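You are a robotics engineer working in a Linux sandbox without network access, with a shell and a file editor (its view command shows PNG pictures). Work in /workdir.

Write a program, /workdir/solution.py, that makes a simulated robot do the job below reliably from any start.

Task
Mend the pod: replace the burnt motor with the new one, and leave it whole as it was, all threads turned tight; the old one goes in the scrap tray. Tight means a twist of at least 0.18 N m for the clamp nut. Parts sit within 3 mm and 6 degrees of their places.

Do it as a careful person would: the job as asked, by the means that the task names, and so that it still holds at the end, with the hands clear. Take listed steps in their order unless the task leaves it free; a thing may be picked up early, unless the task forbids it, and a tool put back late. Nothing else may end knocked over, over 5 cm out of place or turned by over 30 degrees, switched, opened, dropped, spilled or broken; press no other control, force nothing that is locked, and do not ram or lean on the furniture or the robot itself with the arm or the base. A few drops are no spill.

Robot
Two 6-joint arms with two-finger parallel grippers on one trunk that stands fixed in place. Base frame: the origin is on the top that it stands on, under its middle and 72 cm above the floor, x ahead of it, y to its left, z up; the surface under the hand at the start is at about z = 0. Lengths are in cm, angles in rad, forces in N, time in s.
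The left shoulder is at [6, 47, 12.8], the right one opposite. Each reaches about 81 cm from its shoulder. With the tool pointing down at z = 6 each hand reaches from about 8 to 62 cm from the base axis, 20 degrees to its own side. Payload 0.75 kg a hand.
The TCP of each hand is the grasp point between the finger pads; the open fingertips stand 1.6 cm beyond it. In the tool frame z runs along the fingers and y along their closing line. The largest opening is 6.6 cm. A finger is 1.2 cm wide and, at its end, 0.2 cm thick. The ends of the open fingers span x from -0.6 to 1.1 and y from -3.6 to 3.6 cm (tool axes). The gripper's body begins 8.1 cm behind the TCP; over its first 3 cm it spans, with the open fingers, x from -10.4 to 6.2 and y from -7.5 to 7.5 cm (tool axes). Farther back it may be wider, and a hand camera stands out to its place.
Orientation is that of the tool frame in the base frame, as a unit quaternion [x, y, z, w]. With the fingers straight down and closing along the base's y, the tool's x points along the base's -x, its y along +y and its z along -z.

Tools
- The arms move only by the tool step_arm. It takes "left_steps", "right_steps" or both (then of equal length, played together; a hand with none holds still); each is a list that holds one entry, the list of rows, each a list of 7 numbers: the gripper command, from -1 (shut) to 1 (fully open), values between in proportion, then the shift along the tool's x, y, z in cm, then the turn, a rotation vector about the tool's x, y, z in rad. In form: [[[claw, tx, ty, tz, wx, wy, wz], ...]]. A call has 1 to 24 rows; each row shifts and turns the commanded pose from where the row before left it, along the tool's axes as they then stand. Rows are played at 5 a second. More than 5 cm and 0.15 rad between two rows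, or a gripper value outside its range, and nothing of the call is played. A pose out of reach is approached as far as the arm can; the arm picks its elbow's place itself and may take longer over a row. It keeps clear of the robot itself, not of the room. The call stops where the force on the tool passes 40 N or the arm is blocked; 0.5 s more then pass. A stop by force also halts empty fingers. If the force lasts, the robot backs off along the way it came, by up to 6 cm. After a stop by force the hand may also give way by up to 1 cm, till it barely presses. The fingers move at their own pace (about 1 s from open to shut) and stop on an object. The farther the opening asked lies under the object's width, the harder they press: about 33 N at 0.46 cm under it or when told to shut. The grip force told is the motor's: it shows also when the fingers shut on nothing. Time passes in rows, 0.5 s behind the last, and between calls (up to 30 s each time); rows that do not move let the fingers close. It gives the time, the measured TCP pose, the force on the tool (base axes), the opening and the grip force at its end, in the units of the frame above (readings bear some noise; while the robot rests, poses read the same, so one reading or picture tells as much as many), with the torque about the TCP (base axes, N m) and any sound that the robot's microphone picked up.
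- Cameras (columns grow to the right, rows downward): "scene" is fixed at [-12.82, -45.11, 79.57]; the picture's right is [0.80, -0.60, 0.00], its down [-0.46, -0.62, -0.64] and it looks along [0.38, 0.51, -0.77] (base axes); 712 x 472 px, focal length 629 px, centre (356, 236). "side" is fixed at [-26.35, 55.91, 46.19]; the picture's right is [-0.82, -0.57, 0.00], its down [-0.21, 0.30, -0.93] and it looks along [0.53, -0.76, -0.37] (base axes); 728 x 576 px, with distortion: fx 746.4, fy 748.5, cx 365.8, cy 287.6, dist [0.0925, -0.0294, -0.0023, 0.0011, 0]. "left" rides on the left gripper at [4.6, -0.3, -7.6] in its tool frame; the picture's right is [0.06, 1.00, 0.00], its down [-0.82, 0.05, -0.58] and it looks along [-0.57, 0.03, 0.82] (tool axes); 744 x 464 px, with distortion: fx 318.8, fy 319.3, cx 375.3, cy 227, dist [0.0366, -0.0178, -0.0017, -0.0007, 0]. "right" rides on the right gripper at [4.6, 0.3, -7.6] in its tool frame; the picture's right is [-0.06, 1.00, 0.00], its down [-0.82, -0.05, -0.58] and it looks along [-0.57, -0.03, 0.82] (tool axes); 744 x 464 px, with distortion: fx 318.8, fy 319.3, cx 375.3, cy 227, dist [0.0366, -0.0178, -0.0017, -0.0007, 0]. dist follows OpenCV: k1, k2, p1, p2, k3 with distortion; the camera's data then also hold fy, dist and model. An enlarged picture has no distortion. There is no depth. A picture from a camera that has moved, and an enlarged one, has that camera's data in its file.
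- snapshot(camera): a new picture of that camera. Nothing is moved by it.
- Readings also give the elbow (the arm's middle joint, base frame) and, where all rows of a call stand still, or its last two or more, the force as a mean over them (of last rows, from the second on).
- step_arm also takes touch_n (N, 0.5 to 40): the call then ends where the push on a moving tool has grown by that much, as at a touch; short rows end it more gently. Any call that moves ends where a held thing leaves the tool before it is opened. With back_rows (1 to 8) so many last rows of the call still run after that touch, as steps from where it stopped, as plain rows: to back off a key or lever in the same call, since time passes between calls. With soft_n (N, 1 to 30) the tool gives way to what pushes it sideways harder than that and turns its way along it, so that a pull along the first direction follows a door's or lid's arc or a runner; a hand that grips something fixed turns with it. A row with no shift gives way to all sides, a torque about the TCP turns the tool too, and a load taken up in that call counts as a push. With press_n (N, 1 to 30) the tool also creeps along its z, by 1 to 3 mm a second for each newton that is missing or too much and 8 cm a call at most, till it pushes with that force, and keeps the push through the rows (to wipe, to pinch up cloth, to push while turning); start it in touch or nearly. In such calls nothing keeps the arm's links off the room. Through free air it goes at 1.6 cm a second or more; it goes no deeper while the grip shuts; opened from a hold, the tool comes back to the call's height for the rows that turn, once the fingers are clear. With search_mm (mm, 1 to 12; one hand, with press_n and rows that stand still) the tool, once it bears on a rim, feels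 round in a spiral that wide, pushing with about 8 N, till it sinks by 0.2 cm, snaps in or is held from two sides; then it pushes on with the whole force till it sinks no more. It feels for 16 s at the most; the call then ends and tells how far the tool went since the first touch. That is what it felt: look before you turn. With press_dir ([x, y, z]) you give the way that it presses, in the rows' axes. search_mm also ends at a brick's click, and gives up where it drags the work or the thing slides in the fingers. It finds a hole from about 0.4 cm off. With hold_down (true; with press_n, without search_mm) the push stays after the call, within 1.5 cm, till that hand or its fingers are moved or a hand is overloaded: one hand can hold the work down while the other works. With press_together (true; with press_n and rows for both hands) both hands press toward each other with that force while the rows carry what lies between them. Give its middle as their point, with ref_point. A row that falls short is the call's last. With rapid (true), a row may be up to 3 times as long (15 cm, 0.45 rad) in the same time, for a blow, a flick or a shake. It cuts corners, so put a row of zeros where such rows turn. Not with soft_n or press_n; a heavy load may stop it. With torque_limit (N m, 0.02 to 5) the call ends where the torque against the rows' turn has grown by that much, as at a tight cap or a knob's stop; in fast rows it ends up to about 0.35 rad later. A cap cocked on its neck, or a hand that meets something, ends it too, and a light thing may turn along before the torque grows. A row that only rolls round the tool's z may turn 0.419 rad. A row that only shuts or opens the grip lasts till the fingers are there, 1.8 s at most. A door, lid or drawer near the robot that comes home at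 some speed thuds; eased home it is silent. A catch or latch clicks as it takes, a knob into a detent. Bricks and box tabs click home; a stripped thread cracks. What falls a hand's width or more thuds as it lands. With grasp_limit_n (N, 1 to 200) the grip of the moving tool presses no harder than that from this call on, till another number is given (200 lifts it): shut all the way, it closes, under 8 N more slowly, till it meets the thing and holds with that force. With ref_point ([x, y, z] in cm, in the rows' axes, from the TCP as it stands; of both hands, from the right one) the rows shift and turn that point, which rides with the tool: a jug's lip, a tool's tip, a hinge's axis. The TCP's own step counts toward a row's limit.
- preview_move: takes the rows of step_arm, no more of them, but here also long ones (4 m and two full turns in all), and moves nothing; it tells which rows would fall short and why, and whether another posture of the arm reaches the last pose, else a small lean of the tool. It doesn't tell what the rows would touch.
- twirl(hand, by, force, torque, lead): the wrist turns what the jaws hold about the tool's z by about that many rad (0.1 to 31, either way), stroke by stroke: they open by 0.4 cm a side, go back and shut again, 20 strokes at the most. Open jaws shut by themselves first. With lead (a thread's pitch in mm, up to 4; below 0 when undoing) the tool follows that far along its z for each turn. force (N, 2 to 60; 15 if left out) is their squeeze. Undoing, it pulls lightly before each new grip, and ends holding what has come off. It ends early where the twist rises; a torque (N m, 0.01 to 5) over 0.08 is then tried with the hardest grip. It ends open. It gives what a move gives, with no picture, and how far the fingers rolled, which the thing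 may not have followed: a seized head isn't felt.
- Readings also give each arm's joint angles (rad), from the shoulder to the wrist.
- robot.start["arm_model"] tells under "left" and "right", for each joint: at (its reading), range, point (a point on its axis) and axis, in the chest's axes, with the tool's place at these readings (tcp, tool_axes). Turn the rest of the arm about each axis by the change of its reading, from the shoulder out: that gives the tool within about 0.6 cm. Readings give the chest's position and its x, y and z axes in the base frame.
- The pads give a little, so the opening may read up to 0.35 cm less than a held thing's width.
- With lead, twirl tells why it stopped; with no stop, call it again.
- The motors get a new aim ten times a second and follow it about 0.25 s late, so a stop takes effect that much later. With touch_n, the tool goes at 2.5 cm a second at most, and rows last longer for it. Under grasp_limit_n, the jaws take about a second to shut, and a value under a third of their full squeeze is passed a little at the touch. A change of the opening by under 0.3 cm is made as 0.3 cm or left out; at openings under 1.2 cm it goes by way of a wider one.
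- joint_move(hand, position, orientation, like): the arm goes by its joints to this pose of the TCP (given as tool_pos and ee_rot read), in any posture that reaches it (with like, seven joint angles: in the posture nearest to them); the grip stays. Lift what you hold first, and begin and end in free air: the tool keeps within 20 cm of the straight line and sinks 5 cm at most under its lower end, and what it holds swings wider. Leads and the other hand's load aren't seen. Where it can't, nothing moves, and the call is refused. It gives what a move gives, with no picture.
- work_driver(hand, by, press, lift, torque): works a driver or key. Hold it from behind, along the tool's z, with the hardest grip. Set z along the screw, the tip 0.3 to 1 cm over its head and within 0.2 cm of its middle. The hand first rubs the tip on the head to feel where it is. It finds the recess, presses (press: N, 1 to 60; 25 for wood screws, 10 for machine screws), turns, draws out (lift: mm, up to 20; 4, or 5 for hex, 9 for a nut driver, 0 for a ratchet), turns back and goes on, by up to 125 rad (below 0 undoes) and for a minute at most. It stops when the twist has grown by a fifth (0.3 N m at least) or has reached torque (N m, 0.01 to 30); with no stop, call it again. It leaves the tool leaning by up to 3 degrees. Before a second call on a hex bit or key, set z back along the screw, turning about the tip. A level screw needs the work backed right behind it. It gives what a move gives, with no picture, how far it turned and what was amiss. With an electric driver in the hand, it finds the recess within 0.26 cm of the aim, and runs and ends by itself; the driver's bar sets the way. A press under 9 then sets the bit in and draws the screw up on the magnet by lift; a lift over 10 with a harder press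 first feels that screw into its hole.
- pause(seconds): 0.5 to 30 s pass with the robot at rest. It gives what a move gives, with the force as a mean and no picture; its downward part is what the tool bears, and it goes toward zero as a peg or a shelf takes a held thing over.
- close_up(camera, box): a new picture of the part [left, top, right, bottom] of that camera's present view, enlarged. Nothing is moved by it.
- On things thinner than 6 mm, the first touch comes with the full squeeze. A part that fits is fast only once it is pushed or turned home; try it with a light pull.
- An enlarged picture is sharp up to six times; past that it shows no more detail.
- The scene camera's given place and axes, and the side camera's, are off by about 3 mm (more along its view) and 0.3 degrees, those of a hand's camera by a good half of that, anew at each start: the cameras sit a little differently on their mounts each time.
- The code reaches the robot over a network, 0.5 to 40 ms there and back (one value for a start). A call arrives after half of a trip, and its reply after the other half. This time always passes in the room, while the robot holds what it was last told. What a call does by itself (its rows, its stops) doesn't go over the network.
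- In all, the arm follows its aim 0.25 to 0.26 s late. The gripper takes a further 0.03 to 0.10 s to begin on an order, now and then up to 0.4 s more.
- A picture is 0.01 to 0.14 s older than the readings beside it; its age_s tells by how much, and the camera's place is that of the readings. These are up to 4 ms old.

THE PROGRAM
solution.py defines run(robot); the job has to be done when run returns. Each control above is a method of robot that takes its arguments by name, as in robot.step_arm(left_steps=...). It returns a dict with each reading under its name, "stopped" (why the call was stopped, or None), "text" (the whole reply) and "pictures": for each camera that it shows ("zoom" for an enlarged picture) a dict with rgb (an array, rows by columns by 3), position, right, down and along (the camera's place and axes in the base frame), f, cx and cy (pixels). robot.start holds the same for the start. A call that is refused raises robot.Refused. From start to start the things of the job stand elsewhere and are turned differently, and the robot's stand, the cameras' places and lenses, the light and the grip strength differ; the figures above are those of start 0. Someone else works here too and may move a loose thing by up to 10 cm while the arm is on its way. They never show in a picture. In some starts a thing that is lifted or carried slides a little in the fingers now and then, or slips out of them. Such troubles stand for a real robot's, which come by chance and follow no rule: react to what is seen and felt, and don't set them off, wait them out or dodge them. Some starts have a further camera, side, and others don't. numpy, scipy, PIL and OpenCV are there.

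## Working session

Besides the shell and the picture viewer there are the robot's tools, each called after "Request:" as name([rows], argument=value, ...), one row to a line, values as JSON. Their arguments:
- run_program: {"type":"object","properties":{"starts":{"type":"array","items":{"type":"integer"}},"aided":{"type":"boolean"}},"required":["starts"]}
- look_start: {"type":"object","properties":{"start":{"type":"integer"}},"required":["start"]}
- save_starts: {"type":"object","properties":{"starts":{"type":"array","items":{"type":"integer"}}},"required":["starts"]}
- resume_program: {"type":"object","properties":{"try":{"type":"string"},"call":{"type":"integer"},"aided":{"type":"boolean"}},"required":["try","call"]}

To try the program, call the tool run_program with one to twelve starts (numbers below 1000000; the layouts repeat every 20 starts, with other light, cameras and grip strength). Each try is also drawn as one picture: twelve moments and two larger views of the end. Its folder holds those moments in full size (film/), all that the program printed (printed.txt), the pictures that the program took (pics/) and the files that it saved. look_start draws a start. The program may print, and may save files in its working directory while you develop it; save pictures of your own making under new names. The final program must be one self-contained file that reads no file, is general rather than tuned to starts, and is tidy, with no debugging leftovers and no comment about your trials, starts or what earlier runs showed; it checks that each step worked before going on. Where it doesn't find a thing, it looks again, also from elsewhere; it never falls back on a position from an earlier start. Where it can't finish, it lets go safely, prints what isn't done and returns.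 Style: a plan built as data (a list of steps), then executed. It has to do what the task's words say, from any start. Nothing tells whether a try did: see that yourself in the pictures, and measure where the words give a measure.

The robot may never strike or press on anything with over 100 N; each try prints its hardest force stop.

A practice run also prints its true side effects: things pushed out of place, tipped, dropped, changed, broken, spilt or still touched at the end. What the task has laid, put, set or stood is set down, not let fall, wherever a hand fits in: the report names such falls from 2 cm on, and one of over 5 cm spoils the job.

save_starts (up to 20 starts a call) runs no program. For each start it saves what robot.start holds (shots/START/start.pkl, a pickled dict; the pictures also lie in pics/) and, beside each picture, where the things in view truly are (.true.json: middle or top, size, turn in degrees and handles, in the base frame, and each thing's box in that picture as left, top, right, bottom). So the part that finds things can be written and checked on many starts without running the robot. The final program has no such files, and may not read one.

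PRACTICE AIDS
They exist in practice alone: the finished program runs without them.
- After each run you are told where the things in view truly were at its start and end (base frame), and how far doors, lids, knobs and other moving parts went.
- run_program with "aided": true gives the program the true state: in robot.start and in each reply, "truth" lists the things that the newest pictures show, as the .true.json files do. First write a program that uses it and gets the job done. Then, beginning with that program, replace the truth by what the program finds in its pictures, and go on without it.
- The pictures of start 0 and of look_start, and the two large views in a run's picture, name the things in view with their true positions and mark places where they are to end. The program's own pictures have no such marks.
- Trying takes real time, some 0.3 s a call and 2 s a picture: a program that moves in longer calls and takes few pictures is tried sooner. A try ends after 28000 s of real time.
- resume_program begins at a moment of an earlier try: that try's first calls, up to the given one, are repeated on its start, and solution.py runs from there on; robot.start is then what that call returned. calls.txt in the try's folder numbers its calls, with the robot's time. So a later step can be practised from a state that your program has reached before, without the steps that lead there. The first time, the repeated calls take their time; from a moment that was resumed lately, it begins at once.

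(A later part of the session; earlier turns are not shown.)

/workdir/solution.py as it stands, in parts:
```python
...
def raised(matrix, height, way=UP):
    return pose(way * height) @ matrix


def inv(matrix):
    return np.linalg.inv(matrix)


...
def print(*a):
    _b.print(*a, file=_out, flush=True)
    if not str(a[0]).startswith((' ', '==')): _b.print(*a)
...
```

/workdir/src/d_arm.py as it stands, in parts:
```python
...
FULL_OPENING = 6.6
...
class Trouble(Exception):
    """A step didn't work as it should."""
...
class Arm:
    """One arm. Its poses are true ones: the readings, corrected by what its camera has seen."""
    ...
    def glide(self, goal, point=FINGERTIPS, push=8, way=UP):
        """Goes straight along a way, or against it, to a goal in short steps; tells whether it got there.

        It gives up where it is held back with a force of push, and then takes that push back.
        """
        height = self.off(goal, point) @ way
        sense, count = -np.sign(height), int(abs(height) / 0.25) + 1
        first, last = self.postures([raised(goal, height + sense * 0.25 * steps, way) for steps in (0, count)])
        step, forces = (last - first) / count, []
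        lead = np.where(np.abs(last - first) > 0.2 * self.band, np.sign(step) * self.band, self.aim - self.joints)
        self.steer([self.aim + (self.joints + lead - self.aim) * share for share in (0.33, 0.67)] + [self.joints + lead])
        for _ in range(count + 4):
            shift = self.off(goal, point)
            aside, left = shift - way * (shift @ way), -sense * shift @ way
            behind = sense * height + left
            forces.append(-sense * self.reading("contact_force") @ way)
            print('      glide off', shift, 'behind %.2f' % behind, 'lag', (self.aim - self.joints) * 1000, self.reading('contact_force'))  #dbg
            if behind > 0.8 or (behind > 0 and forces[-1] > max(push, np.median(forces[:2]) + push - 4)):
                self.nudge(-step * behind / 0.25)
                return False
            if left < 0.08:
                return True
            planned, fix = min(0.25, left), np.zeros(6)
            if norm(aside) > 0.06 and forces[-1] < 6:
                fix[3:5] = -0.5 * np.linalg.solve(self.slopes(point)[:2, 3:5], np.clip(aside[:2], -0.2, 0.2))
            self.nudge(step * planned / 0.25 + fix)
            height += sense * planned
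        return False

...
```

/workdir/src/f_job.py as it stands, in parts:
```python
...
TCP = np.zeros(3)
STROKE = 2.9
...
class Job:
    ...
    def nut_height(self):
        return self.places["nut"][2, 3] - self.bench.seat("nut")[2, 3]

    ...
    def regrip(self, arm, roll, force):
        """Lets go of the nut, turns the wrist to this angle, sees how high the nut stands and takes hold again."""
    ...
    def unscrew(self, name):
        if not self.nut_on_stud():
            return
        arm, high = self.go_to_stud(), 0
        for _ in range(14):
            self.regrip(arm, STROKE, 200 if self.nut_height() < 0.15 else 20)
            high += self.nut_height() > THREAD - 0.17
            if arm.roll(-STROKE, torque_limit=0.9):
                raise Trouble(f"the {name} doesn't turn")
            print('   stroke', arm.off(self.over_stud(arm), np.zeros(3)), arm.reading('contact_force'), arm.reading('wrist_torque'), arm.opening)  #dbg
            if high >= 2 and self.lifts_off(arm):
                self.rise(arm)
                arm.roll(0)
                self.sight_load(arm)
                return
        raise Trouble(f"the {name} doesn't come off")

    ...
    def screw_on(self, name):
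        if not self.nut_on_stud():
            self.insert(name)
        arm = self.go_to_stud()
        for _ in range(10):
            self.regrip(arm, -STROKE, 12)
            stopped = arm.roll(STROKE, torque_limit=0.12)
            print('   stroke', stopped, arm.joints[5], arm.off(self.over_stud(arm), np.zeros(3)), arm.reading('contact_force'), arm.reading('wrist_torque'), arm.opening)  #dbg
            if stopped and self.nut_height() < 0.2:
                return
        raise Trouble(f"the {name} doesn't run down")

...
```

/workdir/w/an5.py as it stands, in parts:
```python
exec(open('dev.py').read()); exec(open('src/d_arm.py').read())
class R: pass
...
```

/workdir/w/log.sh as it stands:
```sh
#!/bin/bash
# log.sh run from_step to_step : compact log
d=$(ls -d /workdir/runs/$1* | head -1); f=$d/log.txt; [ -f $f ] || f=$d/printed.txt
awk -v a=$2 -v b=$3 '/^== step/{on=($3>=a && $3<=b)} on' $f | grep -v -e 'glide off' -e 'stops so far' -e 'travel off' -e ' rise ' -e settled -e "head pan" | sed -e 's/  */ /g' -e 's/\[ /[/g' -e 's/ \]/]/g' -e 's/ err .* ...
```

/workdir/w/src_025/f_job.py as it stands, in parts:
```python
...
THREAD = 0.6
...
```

```bash
cd /workdir && w/log.sh 026_start131 5 5 150; w/log.sh 026_start102 5 5 150 | head -12; w/log.sh 026_start126 7 7 130 | grep -v look; grep -c blocked runs/026*/log.txt | tr '\n' ' '
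```

```text
== step 5 fit the new motor (call 215, 281 s, real 242 s)
 take new motor right width 2.8 cost 0.50 lean 10 askew 10
 look p228 r 0.85/56 tcp [-2.55 -18.7 6.07] yaw -179 w 3.59
 sight new motor 0.82/62 pod [-3.55 -18.88 -0.06] [2. 1.7 90.46] | true [-3.8 -18.5 1.1] yaw 90.0 tilt 0
 look p233 r 0.76/29 tcp [-2.46 -18.88 4.49] yaw -180 w 3.59
 sight new motor 0.83/67 pod [-3.58 -18.85 -0.07] [2.19 2.29 90.75] | true [-3.8 -18.5 1.1] yaw 90.0 tilt 0
 [251 step_arm] ['stopped in row 13 (right hand): the held thing left the tool; the commanded pose is now the measured one']
Trouble: fit the new motor: the new motor left the fingers
 SLIP new motor [-1.47 -6.81 3.98]
 look p265 r 0.82/275 tcp [-1.49 -6.71 11.02] yaw 62 w 6.59
 spot new motor right p265 ['0.75/38', '0.50/21', '0.47/29', '0.72/36', '0.13/12', '0.16/7', '0.07/4']
 look p268 r 0.77/286 tcp [-1.55 -6.89 10.78] yaw -178 w 6.59
 spot new motor right p268 ['0.75/38', '0.50/21', '0.47/29', '0.72/36', '0.13/12', '0.16/7', '0.07/4', '0.80/47', '0.00/0', '0.00/0', '0.84/43', '0.26
 LOCATE new motor [-1.96 -10.07 0.] yaw 37 tilt 0 true [-2. -10.1 1.1] yaw 38.0 tilt 0
 take new motor right width 2.8 cost 0.75 lean 20 askew 20
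 look p271 r 0.88/57 tcp [-1.17 -11.02 5.23] yaw 127 w 3.59
 sight new motor 0.76/53 pod [-2.23 -10.57 -0.34] [-0.57 0.04 37.7] | true [-2. -10.1 1.1] yaw 38.0 tilt 0
 look p274 r 0.80/43 tcp [-1.4 -11.63 4.56] yaw 127 w 3.59
 sight new motor 0.67/44 pod [-2.3 -10.48 -0.41] [1.34 0.4 38.37] | true [-2. -10.1 1.1] yaw 38.0 tilt 0
 look p293 r 0.94/168 tcp [0.52 -2.15 7.62] yaw 90 w 2.69
 sight new motor 0.81/75 pod [0.54 -0.92 5.46] [-4.49 0.58 -0.84] | true [0.5 -0.7 6.6] yaw 0.0 tilt 6
 look p302 r 0.93/185 tcp [0.11 -1.88 6.31] yaw 90 w 2.69
 sight new motor 0.88/73 pod [0.07 -0.43 4.16] [-0.44 1.69 0.96] | true [0.1 -0.4 5.3] yaw 0.0 tilt 1
 look p310 r 0.93/184 tcp [-0.03 -2.15 6.23] yaw 90 w 2.69
 sight new motor 0.90/74 pod [0.01 -0.66 4.09] [0.24 0.4 -0.05] | true [-0. -0.7 5.2] yaw -1.0 tilt 2
 look p321 r 0.89/201 tcp [-0.07 -2.09 4.98] yaw 90 w 2.69
 sight new motor 0.92/87 pod [0.02 -0.7 2.84] [-1.22 -0.59 -0.48] | true [-0. -0.6 3.9] yaw -1.0 tilt 3
 look p332 r 0.90/202 tcp [-0.09 -1.99 5.02] yaw 90 w 2.69
 sight new motor 0.93/88 pod [-0.07 -0.58 2.91] [-0.35 -0.15 0.77] | true [-0.1 -0.5 4.] yaw 0.0 tilt 1
 look p343 r 0.88/201 tcp [0.13 -2. 4.89] yaw 90 w 2.69
 sight new motor 0.91/86 pod [0.19 -0.58 2.78] [-0.27 -0.4 -0.16] | true [0.2 -0.5 3.9] yaw -1.0 tilt 2
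 look p353 r 0.79/199 tcp [-0.02 -2.03 3.5] yaw 89 w 2.69
 sight new motor 0.90/64 pod [0.04 -0.68 1.45] [-0.02 -0.12 -1.33] | true [-0. -0.6 2.5] yaw -1.0 tilt 0
 look p355 r 0.80/218 tcp [-0.06 -1.99 3.48] yaw 89 w 3.59
 sight new motor 0.87/61 pod [0.02 -0.62 1.42] [0.32 0.21 -1.16] | true [-0. -0.6 2.5] yaw -1.0 tilt 0
== step 5 fit the new motor (call 199, 262 s, real 245 s)
 take new motor right width 2.8 cost 0.50 lean 10 askew 10
 look p214 r 0.87/96 tcp [-2.43 -18.38 5.97] yaw -180 w 3.58
 sight new motor 0.00/0 pod [-3.69 -18.48 0.] [0. 0. 89.87] | true [-7.9 -22.6 1.1] yaw 95.0 tilt 0
Trouble: fit the new motor: the new motor isn't seen where it should be
 look p217 r 0.86/270 tcp [-3.76 -18.3 11.09] yaw 63 w 6.58
 spot new motor right p218 ['0.72/13', '0.23/6', '0.22/14', '0.26/8', '0.28/28', '0.15/10']
 look p221 r 0.88/124 tcp [-3.75 -18.19 10.77] yaw -177 w 6.58
 spot new motor right p221 ['0.72/13', '0.23/6', '0.22/14', '0.26/8', '0.28/28', '0.15/10', '0.76/56', '0.13/12', '0.38/10', '0.71/50', '0.30/17', '0.
 look p225 r 0.00/0 tcp [-3.68 -18.7 10.87] yaw -57 w 6.58
 spot new motor right p225 ['0.72/13', '0.23/6', '0.22/14', '0.26/8', '0.28/28', '0.15/10', '0.76/56', '0.13/12', '0.38/10', '0.71/50', '0.30/17', '0.
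 LOCATE new motor [-8.03 -22.38 0.] yaw 95 tilt 0 true [-7.9 -22.6 1.1] yaw 95.0 tilt 0
== step 7 screw the clamp nut on (call 360, 455 s, real 384 s)
 take nut left width 2.54 cost 0.00 lean 1 askew 0
 sight nut 0.93/66 pod [13.23 8.7 0.03] [0.51 -0.39 -163.88] | true [13.4 8.7 0.8] yaw -1.0 tilt 0
 sight nut 0.95/69 pod [13.22 8.69 0.04] [0.84 -0.09 -161.66] | true [13.4 8.7 0.8] yaw -1.0 tilt 0
 via [12.58 -3.08 3.3]
 sight nut 0.77/56 pod [2.87 0.08 6.63] [1.3 -0.83 -159.94] | true [2.8 0.1 7.4] yaw -1.0 tilt 1
 sight nut 0.78/56 pod [2.76 -0.01 6.73] [-0.66 1.29 -160.8] | true [2.8 0. 7.5] yaw -3.0 tilt 2
 sight nut 0.92/66 pod [2.82 -0.06 6.04] [0.53 0.24 -161.37] | true [2.8 -0.1 6.9] yaw -4.0 tilt 2
 sight nut 0.90/64 pod [2.75 -0.01 5.89] [-0.11 -1.17 -161.41] | true [2.7 0. 6.7] yaw -4.0 tilt 1
 sight nut 0.91/63 pod [2.84 0.02 4.76] [1.22 -1.14 -161.59] | true [2.8 0. 5.5] yaw -4.0 tilt 0
 sight nut 0.90/64 pod [2.8 0.02 4.8] [0.2 -0.21 -161.67] | true [2.8 0. 5.5] yaw -4.0 tilt 0
 sight nut 0.81/44 pod [2.79 0.01 4.77] [-0.07 -0.02 -0.02] | true [2.8 0. 5.5] yaw -4.0 tilt 0
 stroke False 2.89 [0.13 0.01 0.27] [1.6 -3.3 -0.4] [0.1 0.03 -0.03] 2.52
 sight nut 0.86/44 pod [2.8 0.01 4.83] [0.02 0.11 0.02] | true [2.8 0. 5.5] yaw 33.0 tilt 0
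 stroke False 2.889 [-0.02 0.16 -0.17] [0.7 -2.3 0.5] [-0.02 0.04 0.04] 2.52
 sight nut 0.73/41 pod [2.79 -0.02 4.73] [0.07 -0. 0.05] | true [2.8 0. 5.5] yaw 65.0 tilt 0
 stroke False 2.894 [-0.06 0.13 -0.17] [-0.2 0.4 0.9] [0.13 0.02 0.01] 2.55
 sight nut 0.77/43 pod [2.77 -0.01 4.65] [0.11 0.01 0.02] | true [2.8 0. 5.4] yaw 94.0 tilt 0
 stroke False 2.896 [-0.01 -0.09 0.04] [-0.8 -0.6 -0.1] [0.15 0.04 0.05] 2.52
 sight nut 0.78/43 pod [2.79 0.02 4.53] [-0.09 0.05 0.03] | true [2.8 0. 5.3] yaw 124.0 tilt 0
 stroke False 2.896 [0.07 0.06 -0.16] [2.2 -1.6 3.4] [0.15 0.04 0.02] 2.52
 sight nut 0.76/47 pod [2.8 -0.02 4.45] [0.01 0.17 -0.03] | true [2.8 0. 5.2] yaw 153.0 tilt 0
 stroke False 2.892 [-0.01 0.08 -0.04] [0.1 0.4 0.7] [0.15 0.06 0.] 2.55
 sight nut 0.73/43 pod [2.78 0.01 4.34] [0.04 0.01 -0.] | true [2.8 0. 5.1] yaw 182.0 tilt 0
 stroke False 2.892 [0.07 0.01 -0.] [-0.3 1.6 0.5] [0.17 0.09 0.02] 2.52
 sight nut 0.83/49 pod [2.78 0.03 4.22] [0.08 -0.01 -0.02] | true [2.8 0. 5.] yaw 214.0 tilt 0
 stroke False 2.887 [0.01 -0.02 -0.03] [0. -0.4 -0.2] [0.12 0.08 0.11] 2.55
 sight nut 0.69/41 pod [2.8 0.02 4.19] [0.08 0.03 -0.02] | true [2.8 0. 4.9] yaw 0.0 tilt 0
 [513 step_arm] ['stopped in row 3 (left hand): the torque grew by the amount asked; the commanded pose is now the measured one']
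 stroke True -2.702 [0.05 -0.31 0.07] [3.7 -7.5 0.1] [0. 0.02 -0.16] 2.52
runs/026_start102/log.txt:1 runs/026_start103/log.txt:0 runs/026_start114/log.txt:1 runs/026_start120/log.txt:0 runs/026_start121/log.txt:0 runs/026_start125/log.txt:0 runs/026_start126/log.txt:0 runs/026_start131/log.txt:0 runs/026_start137/log.txt:1 runs/026_start138/log.txt:1 
```

```bash
cd /workdir && for r in runs/026_*; do echo -n "$r: "; w/log.sh ${r#runs/} 7 7 130 | grep -B1 stroke | grep 'sight nut' | awk '{printf "%s ", $7}'; echo; done
python3 - <<'EOF'
def sub(path, a, b):
    s = open(path).read(); assert a in s, (path, a); open(path, 'w').write(s.replace(a, b))
f = 'src/d_arm.py'
sub(f, 'np.abs(last - first) > 0.2 * self.band, np.sign(step)', 'np.abs(step) > 0.04 * self.band, np.sign(step)')
sub(f, 'for _ in range(count + 4):', 'for _ in range(count + 7):')
sub(f, 'if behind > 0.8 or', 'if behind > push / 10 or')
sub(f, 'planned, fix = min(0.25, left), np.zeros(6)', 'planned, fix = np.clip(left, 0.12, 0.25), np.zeros(6)')
f = 'src/f_job.py'
sub(f, '''        for _ in range(10):
            self.regrip(arm, -STROKE, 12)
''', '''        for _ in range(14):
            self.regrip(arm, -STROKE, 12)
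            if self.nut_height() > THREAD - 0.12:
                arm.glide(raised(arm.pose, -0.4), TCP, 4)
''')
EOF
cat > w/drop.py <<'EOF'

# ---- test harness: the fingers open at random while a part is carried
_play = Arm.play
_drop = dict(rng=None, left=4, due=None, last=None)
def _dropping_play(self, rows, **options):
    d = _drop
    if d['rng'] is None: d['rng'] = np.random.default_rng(int(abs(self.robot.start['pictures']['scene']['position'][0]) * 1e4) + SEED)
    if not self.held or not d['left']:
        d['last'] = None
        return _play(self, rows, **options)
    if d['last'] != self.held:
        d['last'] = self.held
        d['due'] = int(d['rng'].uniform(6, 62)) if d['rng'].random() < CHANCE.get(self.held, 0) else 10 ** 6
    if d['due'] >= len(rows):
        d['due'] -= len(rows)
        return _play(self, rows, **options)
    k, d['left'] = d['due'], d['left'] - 1
    if k and _play(self, rows[:k], **options): return True
    name, claw, self.held = self.held, self.claw, None
    print('DROP %s at %s' % (name, (inv(JOB.places['pod']) @ self.pose @ self.load)[:3, 3].round(1)))
    self.claw = float(2 * (self.opening + 1.0) / FULL_OPENING - 1)
    _play(self, (list(rows[k:k + 2]) + [np.zeros(6)] * 3)[:4])
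    self.claw = claw
    _play(self, [np.zeros(6)] * 6)
    self.aim, self.held, d['last'] = self.joints, name, None
    if self.opening < 1.0: raise Trouble(f"the {name} left the fingers")
    raise Trouble('regripped')
Arm.play = _dropping_play
_init = Job.__init__
def _keep(self, robot):
    global JOB
    JOB = self; _init(self, robot)
Job.__init__ = _keep
SEED = 0
CHANCE = {'nut': 0.4, 'clamp': 0.5, 'burnt motor': 0.6, 'new motor': 0.6}
EOF
./mk.sh - 0 w/drop.py; grep -n "RESUME" mk.sh solution.py | head
```

```text
runs/026_start102: 4.77] 4.68] 4.6] 4.49] 4.38] 4.25] 
runs/026_start103: 4.76] 4.61] 4.5] 4.43] 4.34] 4.23] 
runs/026_start114: 4.87] 4.81] 4.71] 4.57] 4.51] 4.36] 
runs/026_start120: 4.74] 4.66] 4.56] 4.48] 4.42] 4.34] 
runs/026_start121: 4.77] 4.65] 4.62] 4.54] 4.47] 4.39] 
runs/026_start125: 4.84] 4.75] 4.65] 4.54] 4.46] 4.36] 
runs/026_start126: 4.77] 4.83] 4.73] 4.65] 4.53] 4.45] 4.34] 4.22] 
runs/026_start131: 4.69] 4.62] 4.53] 4.44] 4.36] 4.24] 
runs/026_start137: 4.77] 4.65] 4.55] 4.45] 4.35] 
runs/026_start138: 4.73] 4.67] 4.56] 4.52] 4.42] 4.32] 
mk.sh:6:if [ -n "$1" ] && [ "$1" != - ]; then echo "RESUME = ('$1', $2)" >> solution.py; grep -h "== step $2 " runs/$1/printed.txt runs/$1/log.txt; fi
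```

Request:
run_program(starts=[140,141,142,145,146,151,154,157], aided=true)

```text
start 140: the program ran to its end; ended at 1029 s after 676 calls; force stops 0; side effects: none; picture: runs/027_start140/film.png
truly, at the start (base frame, cm): new motor middle [19.9, -24.5, 3.1], turned 0.0 degrees; motor clamp middle [23.7, -6.0, 6.3], turned -90.0 degrees; clamp nut middle [26.5, -6.0, 6.9], turned -90.0 degrees; burnt motor middle [23.7, -6.6, 4.5], turned -90.0 degrees; scrap tray top [23.2, 13.5, 2.4], turned -90.0 degrees; drive pod base middle [25.7, -5.9, 5.4], turned -90.0 degrees; scrap tray middle [23.2, 13.5, 3.2], turned -90.0 degrees; teal work board middle [27.7, -6.0, 1.5], turned -90.0 degrees; pod leaflet middle [54.4, -6.0, 13.3], turned -90.0 degrees
truly, at the end (base frame, cm): new motor middle [23.7, -6.5, 4.5], turned -90.0 degrees; motor clamp middle [23.7, -6.0, 6.3], turned -90.0 degrees; clamp nut middle [26.5, -6.0, 6.9], turned -142.0 degrees; burnt motor middle [23.3, 12.2, 3.5], turned -87.0 degrees; scrap tray top [23.2, 13.6, 2.4], turned -90.0 degrees; scrap tray middle [23.2, 13.6, 3.2], turned -90.0 degrees; drive pod base middle [25.7, -5.9, 5.4], turned -91.0 degrees; teal work board middle [27.7, -6.0, 1.5], turned -90.0 degrees; pod leaflet middle [54.4, -6.0, 13.3], turned -90.0 degrees
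DROP clamp at [ 0.8 -0.9  6.4]
Trouble: take the clamp off: the clamp left the fingers
DROP burnt motor at [-0.5 17.8  2.4]
Trouble: lay the burnt motor in the scrap tray: regripped
Trouble: lay the burnt motor in the scrap tray: the burnt motor isn't seen where it should be
Trouble: lay the burnt motor in the scrap tray: the burnt motor isn't seen where it should be
Trouble: fit the new motor: the new motor isn't seen where it should be
DROP new motor at [  0.6 -15.5   1.8]
Trouble: fit the new motor: the new motor left the fingers
DROP nut at [ 2.9 -0.   5.8]
Trouble: screw the clamp nut on: the nut left the fingers
Done.

start 141: the program ran to its end; ended at 1108 s after 628 calls; force stops 0; side effects: none; picture: runs/027_start141/film.png
truly, at the start (base frame, cm): new motor middle [29.9, -24.5, 3.1], turned 0.0 degrees; motor clamp middle [33.7, -6.0, 6.3], turned -90.0 degrees; clamp nut middle [36.5, -6.0, 6.9], turned -90.0 degrees; burnt motor middle [33.7, -6.6, 4.5], turned -90.0 degrees; scrap tray top [33.2, 13.5, 2.4], turned -90.0 degrees; scrap tray middle [33.2, 13.5, 3.2], turned -90.0 degrees; drive pod base middle [35.7, -5.9, 5.4], turned -90.0 degrees; teal work board middle [37.7, -6.0, 1.5], turned -90.0 degrees; pod leaflet middle [64.7, -6.3, 13.3], turned -90.0 degrees
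truly, at the end (base frame, cm): new motor middle [33.7, -6.6, 4.5], turned -91.0 degrees; motor clamp middle [33.8, -6.1, 6.3], turned -90.0 degrees; clamp nut middle [36.5, -6.0, 6.9], turned -130.0 degrees; burnt motor middle [33.0, 10.6, 3.8], turned -96.0 degrees; scrap tray top [33.2, 13.5, 2.4], turned -90.0 degrees; scrap tray middle [33.2, 13.5, 3.2], turned -90.0 degrees; drive pod base middle [35.7, -5.9, 5.4], turned -91.0 degrees; teal work board middle [37.7, -6.0, 1.5], turned -90.0 degrees
DROP clamp at [ 1.7 -3.9  5.1]
Trouble: take the clamp off: the clamp left the fingers
DROP burnt motor at [-1.8 17.1  3. ]
Trouble: lay the burnt motor in the scrap tray: the burnt motor left the fingers
Trouble: lay the burnt motor in the scrap tray: the burnt motor isn't seen where it should be
Trouble: lay the burnt motor in the scrap tray: the burnt motor isn't seen where it should be
Trouble: lay the burnt motor in the scrap tray: no hand can get at the burnt motor
DROP new motor at [-0.1 -0.8  5.4]
Trouble: fit the new motor: the new motor left the fingers
DROP clamp at [ 0.1 -0.   6.2]
Trouble: fit the clamp: the clamp left the fingers
Done.

start 142: the program ran to its end; ended at 906 s after 635 calls; force stops 0; side effects: none; picture: runs/027_start142/film.png
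truly, at the start (base frame, cm): new motor middle [19.9, -19.5, 3.1], turned 0.0 degrees; motor clamp middle [23.7, -1.0, 6.3], turned -90.0 degrees; clamp nut middle [26.5, -1.0, 6.9], turned -90.0 degrees; burnt motor middle [23.7, -1.6, 4.5], turned -90.0 degrees; scrap tray top [23.2, 18.5, 2.4], turned -90.0 degrees; scrap tray middle [23.2, 18.5, 3.2], turned -90.0 degrees; drive pod base middle [25.7, -0.9, 5.4], turned -90.0 degrees; teal work board middle [27.7, -1.0, 1.5], turned -90.0 degrees; pod leaflet middle [54.4, -1.0, 13.3], turned -90.0 degrees
truly, at the end (base frame, cm): new motor middle [23.8, -1.5, 4.5], turned -90.0 degrees; motor clamp middle [23.7, -1.0, 6.3], turned -90.0 degrees; clamp nut middle [26.5, -0.9, 6.9], turned -146.0 degrees; burnt motor middle [23.4, 18.3, 3.5], turned -90.0 degrees; scrap tray top [23.2, 18.5, 2.4], turned -90.0 degrees; scrap tray middle [23.2, 18.5, 3.2], turned -90.0 degrees; drive pod base middle [25.7, -0.8, 5.4], turned -90.0 degrees; teal work board middle [27.7, -1.0, 1.5], turned -90.0 degrees; pod leaflet middle [54.4, -1.0, 13.3], turned -90.0 degrees
Trouble: put the clamp nut aside: the nut left the fingers
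DROP clamp at [  7.1 -15.7   0.4]
Trouble: fit the clamp: regripped
DROP clamp at [-0.   0.1  6. ]
Trouble: fit the clamp: the clamp left the fingers
DROP clamp at [0.1 0.5 4.9]
Trouble: fit the clamp: the clamp left the fingers
DROP clamp at [ 0.1 -0.1  5. ]
Trouble: fit the clamp: the clamp left the fingers
Trouble: tighten the clamp nut: the right hand met something
Done.

start 145: the program ran to its end; ended at 1093 s after 768 calls; force stops 0; side effects: none; picture: runs/027_start145/film.png
truly, at the start (base frame, cm): new motor middle [24.9, -14.5, 3.1], turned 0.0 degrees; motor clamp middle [28.7, 4.0, 6.3], turned -90.0 degrees; clamp nut middle [31.5, 4.0, 6.9], turned -90.0 degrees; burnt motor middle [28.7, 3.4, 4.5], turned -90.0 degrees; scrap tray top [28.2, 23.5, 2.4], turned -90.0 degrees; scrap tray middle [28.2, 23.5, 3.2], turned -90.0 degrees; drive pod base middle [30.7, 4.1, 5.4], turned -90.0 degrees; teal work board middle [32.7, 4.0, 1.5], turned -90.0 degrees; pod leaflet middle [59.4, 4.0, 13.3], turned -90.0 degrees
truly, at the end (base frame, cm): new motor middle [28.7, 3.4, 4.5], turned -90.0 degrees; motor clamp middle [28.7, 4.0, 6.3], turned -91.0 degrees; clamp nut middle [31.5, 4.0, 6.9], turned -131.0 degrees; burnt motor middle [17.9, 0.6, 4.1], turned -19.0 degrees; scrap tray top [19.9, 4.6, 2.9], turned -91.0 degrees; drive pod base middle [30.7, 4.1, 5.4], turned -91.0 degrees; scrap tray middle [19.8, 4.6, 3.7], turned -91.0 degrees; teal work board middle [32.7, 4.0, 1.5], turned -90.0 degrees; pod leaflet middle [59.4, 4.0, 13.3], turned -90.0 degrees
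Trouble: unscrew the clamp nut: the open fingers met something by the nut
DROP nut at [10.6 -0.   5.1]
Trouble: put the clamp nut aside: the nut left the fingers
DROP new motor at [-0.  -0.4  3.3]
Trouble: fit the new motor: the new motor left the fingers
DROP new motor at [ 8.9 19.1  3. ]
Trouble: fit the new motor: the new motor left the fingers
Trouble: fit the new motor: the fingers don't get down beside the new motor
DROP new motor at [ 0.2 -0.8  4.3]
Trouble: fit the new motor: the new motor left the fingers
Done.

start 146: the program ran to its end; ended at 1281 s after 806 calls; force stops 1, the hardest at 50 N; side effects: none; picture: runs/027_start146/film.png
truly, at the start (base frame, cm): new motor middle [24.9, -9.5, 3.1], turned 0.0 degrees; motor clamp middle [28.7, 9.0, 6.3], turned -90.0 degrees; clamp nut middle [31.5, 9.0, 6.9], turned -90.0 degrees; burnt motor middle [28.7, 8.4, 4.5], turned -90.0 degrees; scrap tray top [28.2, 28.5, 2.4], turned -90.0 degrees; scrap tray middle [28.2, 28.5, 3.2], turned -90.0 degrees; drive pod base middle [30.7, 9.1, 5.4], turned -90.0 degrees; pod leaflet middle [59.4, 9.0, 13.3], turned -90.0 degrees; teal work board middle [32.7, 9.0, 1.5], turned -90.0 degrees
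truly, at the end (base frame, cm): new motor middle [28.8, 8.4, 4.5], turned -91.0 degrees; motor clamp middle [28.8, 8.9, 6.3], turned -91.0 degrees; clamp nut middle [31.6, 9.0, 6.9], turned -117.0 degrees; burnt motor middle [28.2, 28.5, 3.5], turned -90.0 degrees; scrap tray top [28.2, 28.4, 2.4], turned -90.0 degrees; scrap tray middle [28.2, 28.4, 3.2], turned -90.0 degrees; drive pod base middle [30.8, 9.1, 5.4], turned -90.0 degrees; teal work board middle [32.8, 9.0, 1.5], turned -90.0 degrees; pod leaflet middle [59.4, 9.0, 13.3], turned -90.0 degrees
DROP nut at [10.  11.2  1.5]
Trouble: put the clamp nut aside: the nut left the fingers
DROP clamp at [-0.1  0.1  4.3]
Trouble: take the clamp off: the clamp left the fingers
Trouble: take the clamp off: no hand can get at the clamp
DROP clamp at [ 0.1 -0.   4.4]
Trouble: take the clamp off: the clamp left the fingers
DROP burnt motor at [-0.3 19.9  1.4]
Trouble: lay the burnt motor in the scrap tray: regripped
Trouble: fit the clamp: the clamp left the fingers
Trouble: fit the clamp: the left hand is held down
Trouble: fit the clamp: the left hand is held down
Trouble: fit the clamp: the left hand is held down
Trouble: fit the clamp: the left hand is held down
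Trouble: fit the clamp: the left hand is held down
Trouble: fit the clamp: the left hand met something
Trouble: tighten the clamp nut: the left hand met something
Done.

start 151: the program ran to its end; ended at 845 s after 637 calls; force stops 0; side effects: none; picture: runs/027_start151/film.png
truly, at the start (base frame, cm): new motor middle [24.9, -19.5, 3.1], turned 0.0 degrees; motor clamp middle [28.7, -1.0, 6.3], turned -90.0 degrees; clamp nut middle [31.5, -1.0, 6.9], turned -90.0 degrees; burnt motor middle [28.7, -1.6, 4.5], turned -90.0 degrees; scrap tray top [28.2, 18.5, 2.4], turned -90.0 degrees; scrap tray middle [28.2, 18.5, 3.2], turned -90.0 degrees; drive pod base middle [30.7, -0.9, 5.4], turned -90.0 degrees; teal work board middle [32.7, -1.0, 1.5], turned -90.0 degrees; pod leaflet middle [59.4, -1.0, 13.3], turned -90.0 degrees
truly, at the end (base frame, cm): new motor middle [28.8, -1.6, 4.5], turned -90.0 degrees; motor clamp middle [28.7, -1.0, 6.3], turned -90.0 degrees; clamp nut middle [31.5, -1.0, 6.9], turned -157.0 degrees; burnt motor middle [28.4, 18.4, 3.5], turned -90.0 degrees; scrap tray top [28.2, 18.5, 2.4], turned -90.0 degrees; scrap tray middle [28.2, 18.5, 3.2], turned -90.0 degrees; drive pod base middle [30.7, -0.9, 5.4], turned -90.0 degrees; teal work board middle [32.7, -1.0, 1.5], turned -90.0 degrees
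DROP clamp at [ 10.9 -15.5   1. ]
Trouble: take the clamp off: the clamp left the fingers
Trouble: fit the new motor: the new motor isn't seen where it should be
DROP new motor at [ -6.4 -18.4   2.1]
Trouble: fit the new motor: the new motor left the fingers
DROP clamp at [ 5.7 -8.4  3.4]
Trouble: fit the clamp: the clamp left the fingers
DROP clamp at [-0.  -0.1  6.2]
Trouble: fit the clamp: the clamp left the fingers
Done.

start 154: the program ran to its end; ended at 807 s after 549 calls; force stops 0; side effects: none; picture: runs/027_start154/film.png
truly, at the start (base frame, cm): new motor middle [19.9, -14.5, 3.1], turned 0.0 degrees; motor clamp middle [23.7, 4.0, 6.3], turned -90.0 degrees; clamp nut middle [26.5, 4.0, 6.9], turned -90.0 degrees; burnt motor middle [23.7, 3.4, 4.5], turned -90.0 degrees; scrap tray top [23.2, 23.5, 2.4], turned -90.0 degrees; drive pod base middle [25.7, 4.1, 5.4], turned -90.0 degrees; teal work board middle [27.7, 4.0, 1.5], turned -90.0 degrees; pod leaflet middle [54.4, 4.0, 13.3], turned -90.0 degrees; scrap tray middle [23.2, 23.5, 3.2], turned -90.0 degrees
truly, at the end (base frame, cm): new motor middle [23.6, 3.5, 4.5], turned -91.0 degrees; motor clamp middle [23.7, 4.0, 6.3], turned -90.0 degrees; clamp nut middle [26.5, 4.0, 6.9], turned -123.0 degrees; burnt motor middle [23.3, 22.8, 3.5], turned -88.0 degrees; scrap tray top [23.2, 23.5, 2.4], turned -90.0 degrees; scrap tray middle [23.2, 23.5, 3.2], turned -90.0 degrees; drive pod base middle [25.7, 4.2, 5.4], turned -90.0 degrees; teal work board middle [27.7, 4.0, 1.5], turned -90.0 degrees; pod leaflet middle [54.4, 4.0, 13.3], turned -90.0 degrees
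DROP clamp at [12.1 -3.2  1.4]
Trouble: take the clamp off: the clamp left the fingers
DROP burnt motor at [-0.  -0.5  3.6]
Trouble: lay the burnt motor in the scrap tray: the burnt motor left the fingers
DROP new motor at [ -3.5 -18.4   0.4]
Trouble: fit the new motor: regripped
DROP new motor at [ 0.1 -0.7  3.9]
Trouble: fit the new motor: the new motor left the fingers
Trouble: fit the new motor: no hand can get at the new motor
Trouble: tighten the clamp nut: the left hand met something
Done.

start 157: the program ran to its end; ended at 900 s after 713 calls; force stops 0; side effects: none; picture: runs/027_start157/film.png
truly, at the start (base frame, cm): new motor middle [29.9, -19.5, 3.1], turned 0.0 degrees; motor clamp middle [33.7, -1.0, 6.3], turned -90.0 degrees; clamp nut middle [36.5, -1.0, 6.9], turned -90.0 degrees; burnt motor middle [33.7, -1.6, 4.5], turned -90.0 degrees; scrap tray top [33.2, 18.5, 2.4], turned -90.0 degrees; scrap tray middle [33.2, 18.5, 3.2], turned -90.0 degrees; drive pod base middle [35.7, -0.9, 5.4], turned -90.0 degrees; teal work board middle [37.7, -1.0, 1.5], turned -90.0 degrees; pod leaflet middle [64.4, -1.0, 13.3], turned -90.0 degrees
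truly, at the end (base frame, cm): new motor middle [33.8, -1.5, 4.5], turned -90.0 degrees; motor clamp middle [33.7, -1.0, 6.3], turned -90.0 degrees; clamp nut middle [36.6, -0.9, 6.9], turned -109.0 degrees; burnt motor middle [33.3, 18.4, 3.5], turned -91.0 degrees; scrap tray top [33.2, 18.5, 2.4], turned -90.0 degrees; scrap tray middle [33.2, 18.5, 3.2], turned -90.0 degrees; drive pod base middle [35.8, -0.8, 5.4], turned -90.0 degrees; teal work board middle [37.7, -1.0, 1.5], turned -90.0 degrees
DROP nut at [  2.8 -14.1   1. ]
Trouble: put the clamp nut aside: the nut left the fingers
DROP burnt motor at [-0.  -0.6  4.5]
Trouble: lay the burnt motor in the scrap tray: the burnt motor left the fingers
DROP new motor at [ -3.7 -18.6   0.5]
Trouble: fit the new motor: the new motor left the fingers
DROP clamp at [-0.  -0.   3.7]
Trouble: fit the clamp: regripped
Done.
```

View /workdir/runs/027_start145/film.png

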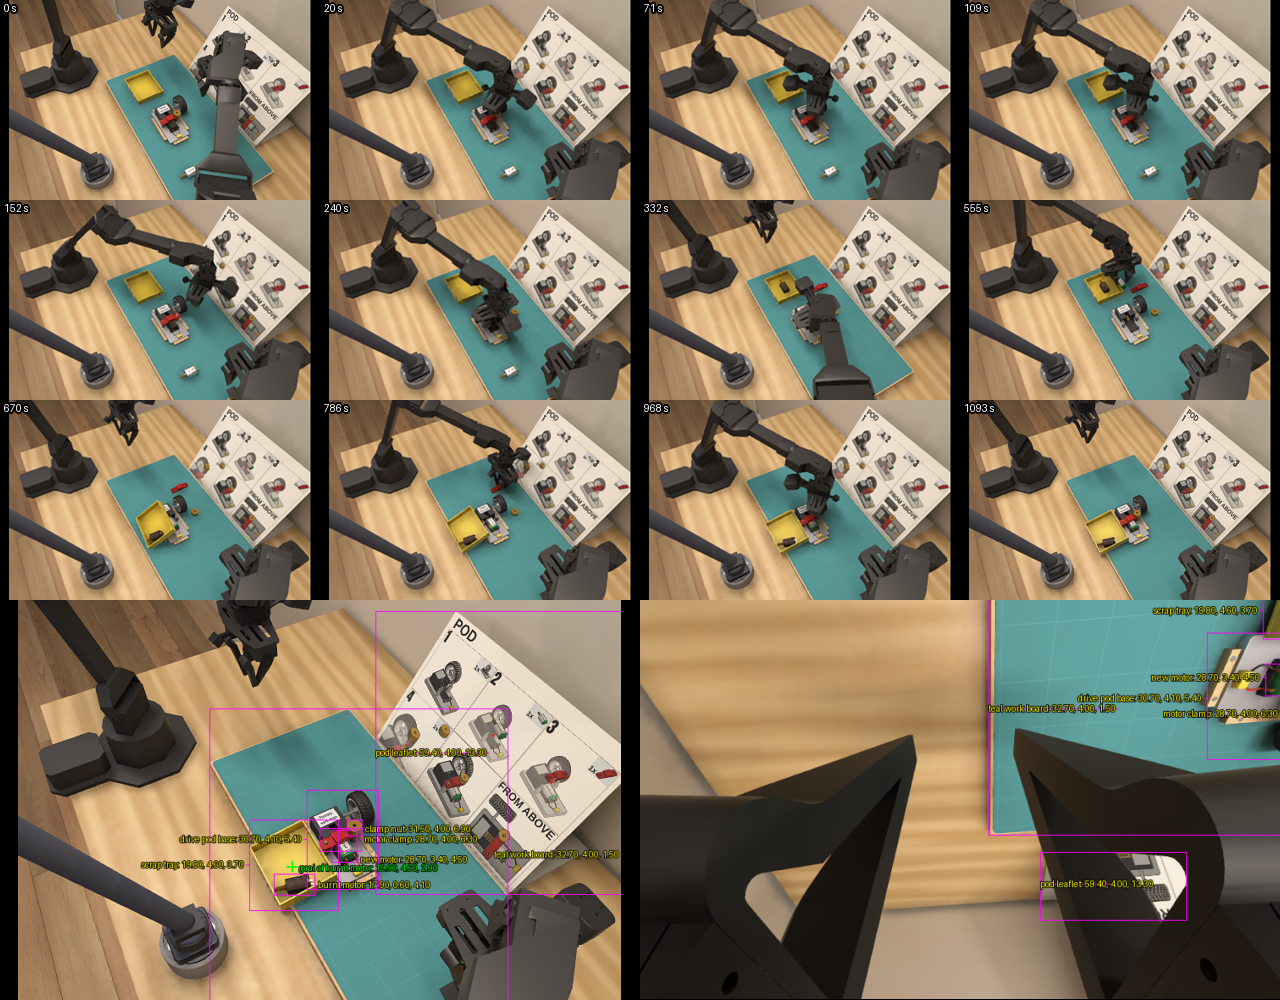

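```bash
cd /workdir && w/log.sh 027_start145 4 5 190 | head -60
```

```text
== step 4 lay the burnt motor in the scrap tray (call 150, 215 s, real 178 s)
 take burnt motor left width 2.8 cost 0.75 lean 0 askew 0
 look p160 l 0.79/217 tcp [-0.01 -2.39 8.] yaw -90 w 3.57
 look p166 l 0.77/228 tcp [-0.02 -2.36 5.99] yaw -90 w 3.57
 via [-9.5 -1.73 3.05]
 look p187 l 0.90/255 tcp [-0.85 17.47 4.] yaw -90 w 2.71
 sight tray 1.00/136 pod [-0.54 19.45 -0.02] [0.34 0.03 -179.88] | true [-0.5 19.5 1.2] yaw 0.0 tilt 0
 set down burnt motor [-0.54 19.45 0.4] tilt 0 lean 0
 look p189 l 0.91/217 tcp [-0.5 17.85 3.85] yaw -90 w 2.71
 sight burnt motor 0.63/90 pod [-0.51 19.52 1.62] [-2.76 1.26 0.12] | true [-0.4 19.6 2.7] yaw 0.0 tilt 3
 look p199 l 0.74/129 tcp [-0.54 17.68 2.61] yaw -91 w 3.59
 sight burnt motor 0.74/114 pod [-0.47 19.47 0.48] [0.18 0.15 -0.81] | true [-0.4 19.5 1.5] yaw -1.0 tilt 0
== step 5 fit the new motor (call 199, 274 s, real 217 s)
 take new motor right width 2.8 cost 0.63 lean 20 askew 20
 look p209 r 0.84/340 tcp [-1.95 -6.03 10.48] yaw 64 w 6.59
 mount right [0.07 0.08 -0.08 -0. -0. 0.] 0.87 106
 look p213 r 0.67/16 tcp [-2.98 -18.55 3.37] yaw 180 w 3.59
 sight new motor 0.70/56 pod [-3.51 -18.93 -0.28] [0.97 0.81 90.93] | true [-3.8 -18.5 1.1] yaw 90.0 tilt 0
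 look p215 r 0.72/18 tcp [-2.55 -18.88 4.3] yaw -179 w 3.59
 sight new motor 0.76/55 pod [-3.54 -18.9 -0.29] [0.56 0.82 90.69] | true [-3.8 -18.5 1.1] yaw 90.0 tilt 0
 look p234 r 0.94/163 tcp [-0.07 -1.84 7.72] yaw 90 w 2.71
 sight new motor 0.84/71 pod [-0.07 -0.83 5.25] [-1.48 2.79 -0.86] | true [-0. -0.9 6.4] yaw 0.0 tilt 3
 look p237 r 0.97/194 tcp [-0.02 -1.67 6.47] yaw 91 w 2.71
 sight new motor 0.82/70 pod [0.05 -0.6 4.02] [-0.16 0.27 0.56] | true [0.1 -0.6 5.2] yaw 0.0 tilt 2
DROP new motor at [-0. -0.4 3.3]
Trouble: fit the new motor: the new motor left the fingers
 SLIP new motor [-0.78 -0.18 2.95]
 look p260 l 0.87/368 tcp [-0.58 0.13 10.77] yaw -22 w 6.59
 spot new motor left p260 ['0.16/9', '0.00/0', '0.54/13', '0.26/19', '0.13/9', '0.61/23', '0.19/6', '0.60/27']
 look p263 l 0.93/299 tcp [-1.04 -0.26 10.66] yaw 98 w 6.59
 spot new motor left p264 ['0.16/9', '0.00/0', '0.54/13', '0.26/19', '0.13/9', '0.61/23', '0.19/6', '0.60/27', '0.23/11', '0.16/14', '0.94/15', '0.33/9', '0.14/5', '0.00/0', '0.15/10', '0.18
 look p268 l 0.85/327 tcp [-0.93 -0.15 11.04] yaw -143 w 6.59
 spot new motor left p269 ['0.16/9', '0.00/0', '0.54/13', '0.26/19', '0.13/9', '0.61/23', '0.19/6', '0.60/27', '0.23/11', '0.16/14', '0.94/15', '0.33/9', '0.14/5', '0.00/0', '0.15/10', '0.18
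 fallen ['0.39/11 room -0.5 tilt 90', '0.27/8 room -0.5 tilt 57', '0.33/10 room -0.4 tilt 87', '0.33/10 room -0.4 tilt 60', '0.43/10 room -0.7 tilt 87', '0.47/9 room -0.8 tilt 47']
 fallen ['0.43/13 room -0.7 tilt 47', '0.29/17 room -1.2 tilt 50', '0.55/12 room -0.6 tilt 48', '0.37/20 room -0.2 tilt 90', '0.39/18 room -0.1 tilt 88', '0.36/20 room -0.1 tilt 89']
 fallen ['0.73/11 room -1.4 tilt 83', '0.73/11 room -1.6 tilt 90', '0.61/17 room -1.3 tilt 117', '0.62/18 room -1.7 tilt 62', '0.79/11 room -1.7 tilt 70', '0.69/11 room -1.8 tilt 72']
 fallen ['0.74/14 room -1.6 tilt 91', '0.42/17 room -1.2 tilt 49', '0.37/16 room -0.9 tilt 50', '0.74/14 room -1.4 tilt 59', '0.54/22 room -1.6 tilt 86', '0.49/18 room -1.6 tilt 89']
 fallen ['0.28/12 room -1.2 tilt 123', '0.06/3 room -1.7 tilt 87', '0.19/12 room -2.4 tilt 122', '0.12/10 room -2.0 tilt 56', '0.20/14 room -1.3 tilt 146', '0.15/10 room -0.7 tilt 44']
 fallen ['0.65/30 room -0.1 tilt 24', '0.44/18 room -0.3 tilt 174', '0.76/35 room -0.1 tilt 162', '0.79/37 room -0.1 tilt 16', '0.52/31 room -0.4 tilt 82', '0.74/34 room -0.1 tilt 23']
 fallen ['0.45/10 room -1.3 tilt 130', '0.36/20 room -0.1 tilt 88', '0.43/20 room -0.3 tilt 63', '0.29/10 room -1.4 tilt 90', '0.40/19 room 0.0 tilt 87', '0.54/13 room -1.4 tilt 54']
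 fallen ['0.24/12 room -0.9 tilt 48', '0.35/12 room -1.3 tilt 93', '0.17/11 room -0.9 tilt 49', '0.32/12 room -0.9 tilt 92', '0.36/12 room -0.9 tilt 49', '0.35/12 room -1.2 tilt 49']
 fallen ['0.27/19 room -0.2 tilt 89', '0.27/19 room -0.2 tilt 89', '0.27/19 room -0.8 tilt 89', '0.25/20 room -0.4 tilt 90', '0.23/18 room -0.4 tilt 86', '0.25/18 room -0.9 tilt 89']
 fallen ['0.61/22 room -0.9 tilt 168', '0.62/24 room -0.9 tilt 14', '0.62/24 room -0.9 tilt 43', '1.00/23 room -0.9 tilt 3', '0.76/29 room -0.9 tilt 43', '0.67/24 room -1.0 tilt 165']
 fallen ['0.44/14 room -1.6 tilt 58', '0.45/15 room -1.5 tilt 63', '0.50/16 room -1.7 tilt 60', '0.53/17 room -1.7 tilt 86', '0.50/16 room -1.6 tilt 90', '0.61/20 room -1.4 tilt 130']
 fallen ['0.32/16 room -2.0 tilt 64', '0.09/5 room -1.5 tilt 20', '0.14/6 room -2.4 tilt 66', '0.16/5 room -2.5 tilt 66', '0.31/16 room -2.3 tilt 67', '0.04/2 room -1.6 tilt 43']
 fallen ['0.68/39 room -0.0 tilt 10', '0.73/41 room -0.0 tilt 9', '0.59/23 room -0.9 tilt 161', '0.74/40 room -0.0 tilt 6', '0.74/40 room -0.0 tilt 7', '0.73/43 room -0.1 tilt 6']
 fallen ['0.16/5 room -1.7 tilt 91', '0.24/10 room -1.7 tilt 95', '0.21/14 room -0.6 tilt 86', '0.24/10 room -1.7 tilt 94', '0.29/10 room -2.0 tilt 93', '0.06/3 room -0.2 tilt 88']
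 fallen ['0.40/10 room -0.5 tilt 57', '0.33/13 room -1.4 tilt 46', '0.21/7 room -0.8 tilt 62', '0.15/7 room -1.2 tilt 153', '0.38/15 room -1.4 tilt 133', '0.33/13 room -1.5 tilt 134']
 fallen ['0.00/0 room -1.4 tilt 90', '0.00/0 room -2.0 tilt 0', '0.00/0 room -1.3 tilt 59', '0.00/0 room -1.4 tilt 90', '0.00/0 room -1.0 tilt 90', '0.00/0 room -0.9 tilt 90']
 fallen ['0.00/0 room -1.1 tilt 59', '0.00/0 room -2.0 tilt 0', '0.00/0 room -2.0 tilt 0', '0.00/0 room -2.0 tilt 0', '0.00/0 room -2.0 tilt 0', '0.00/0 room -2.0 tilt 0']
 fallen ['0.47/23 room -0.9 tilt 173', '0.59/13 room -1.5 tilt 66', '0.38/12 room -1.2 tilt 122', '0.41/21 room -0.8 tilt 172', '0.48/14 room -1.3 tilt 122', '0.40/14 room -1.5 tilt 56']
 fallen ['0.16/7 room -1.6 tilt 42', '0.45/9 room -1.7 tilt 91', '0.56/10 room -1.8 tilt 91', '0.29/10 room -1.7 tilt 89', '0.53/10 room -1.6 tilt 86', '0.22/9 room -1.4 tilt 89']
 fallen ['0.38/9 room -1.7 tilt 51', '0.24/8 room -1.6 tilt 59', '0.14/5 room -1.6 tilt 63', '0.21/6 room -1.5 tilt 29', '0.10/6 room -1.9 tilt 44', '0.21/6 room -1.5 tilt 60']
 fallen ['0.77/36 room 0.1 tilt 174', '0.61/31 room -0.2 tilt 92', '0.83/40 room 0.1 tilt 174', '0.56/40 room -0.2 tilt 74', '0.65/39 room -0.2 tilt 15', '0.72/34 room 0.1 tilt 171']
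 fallen ['0.68/13 room -1.4 tilt 94', '0.00/0 room -2.0 tilt 0', '0.00/0 room -2.0 tilt 0', '0.44/16 room -1.6 tilt 93', '0.68/15 room -1.9 tilt 91', '0.38/13 room -1.4 tilt 97']
 fallen ['0.18/12 room -0.4 tilt 87', '0.14/9 room -0.8 tilt 91', '0.13/6 room -1.5 tilt 92', '0.13/11 room -0.7 tilt 90', '0.13/6 room -1.4 tilt 94', '0.14/9 room -1.1 tilt 92']
 fallen ['0.62/23 room -0.7 tilt 85', '0.52/15 room -0.6 tilt 88', '0.49/18 room -1.2 tilt 91', '0.53/18 room -1.4 tilt 96', '0.54/19 room -1.1 tilt 86', '0.46/17 room -1.2 tilt 91']
 LOCATE new motor [0.1 -0.6 3.94] yaw 172 tilt 174 true [0.1 -0.6 2.5] yaw 0.0 tilt 0
 take new motor left width 2.8 cost 8.75 lean 21 askew 160
 look p272 l 0.80/195 tcp [-0.07 -2.33 9.24] yaw -92 w 3.59
```

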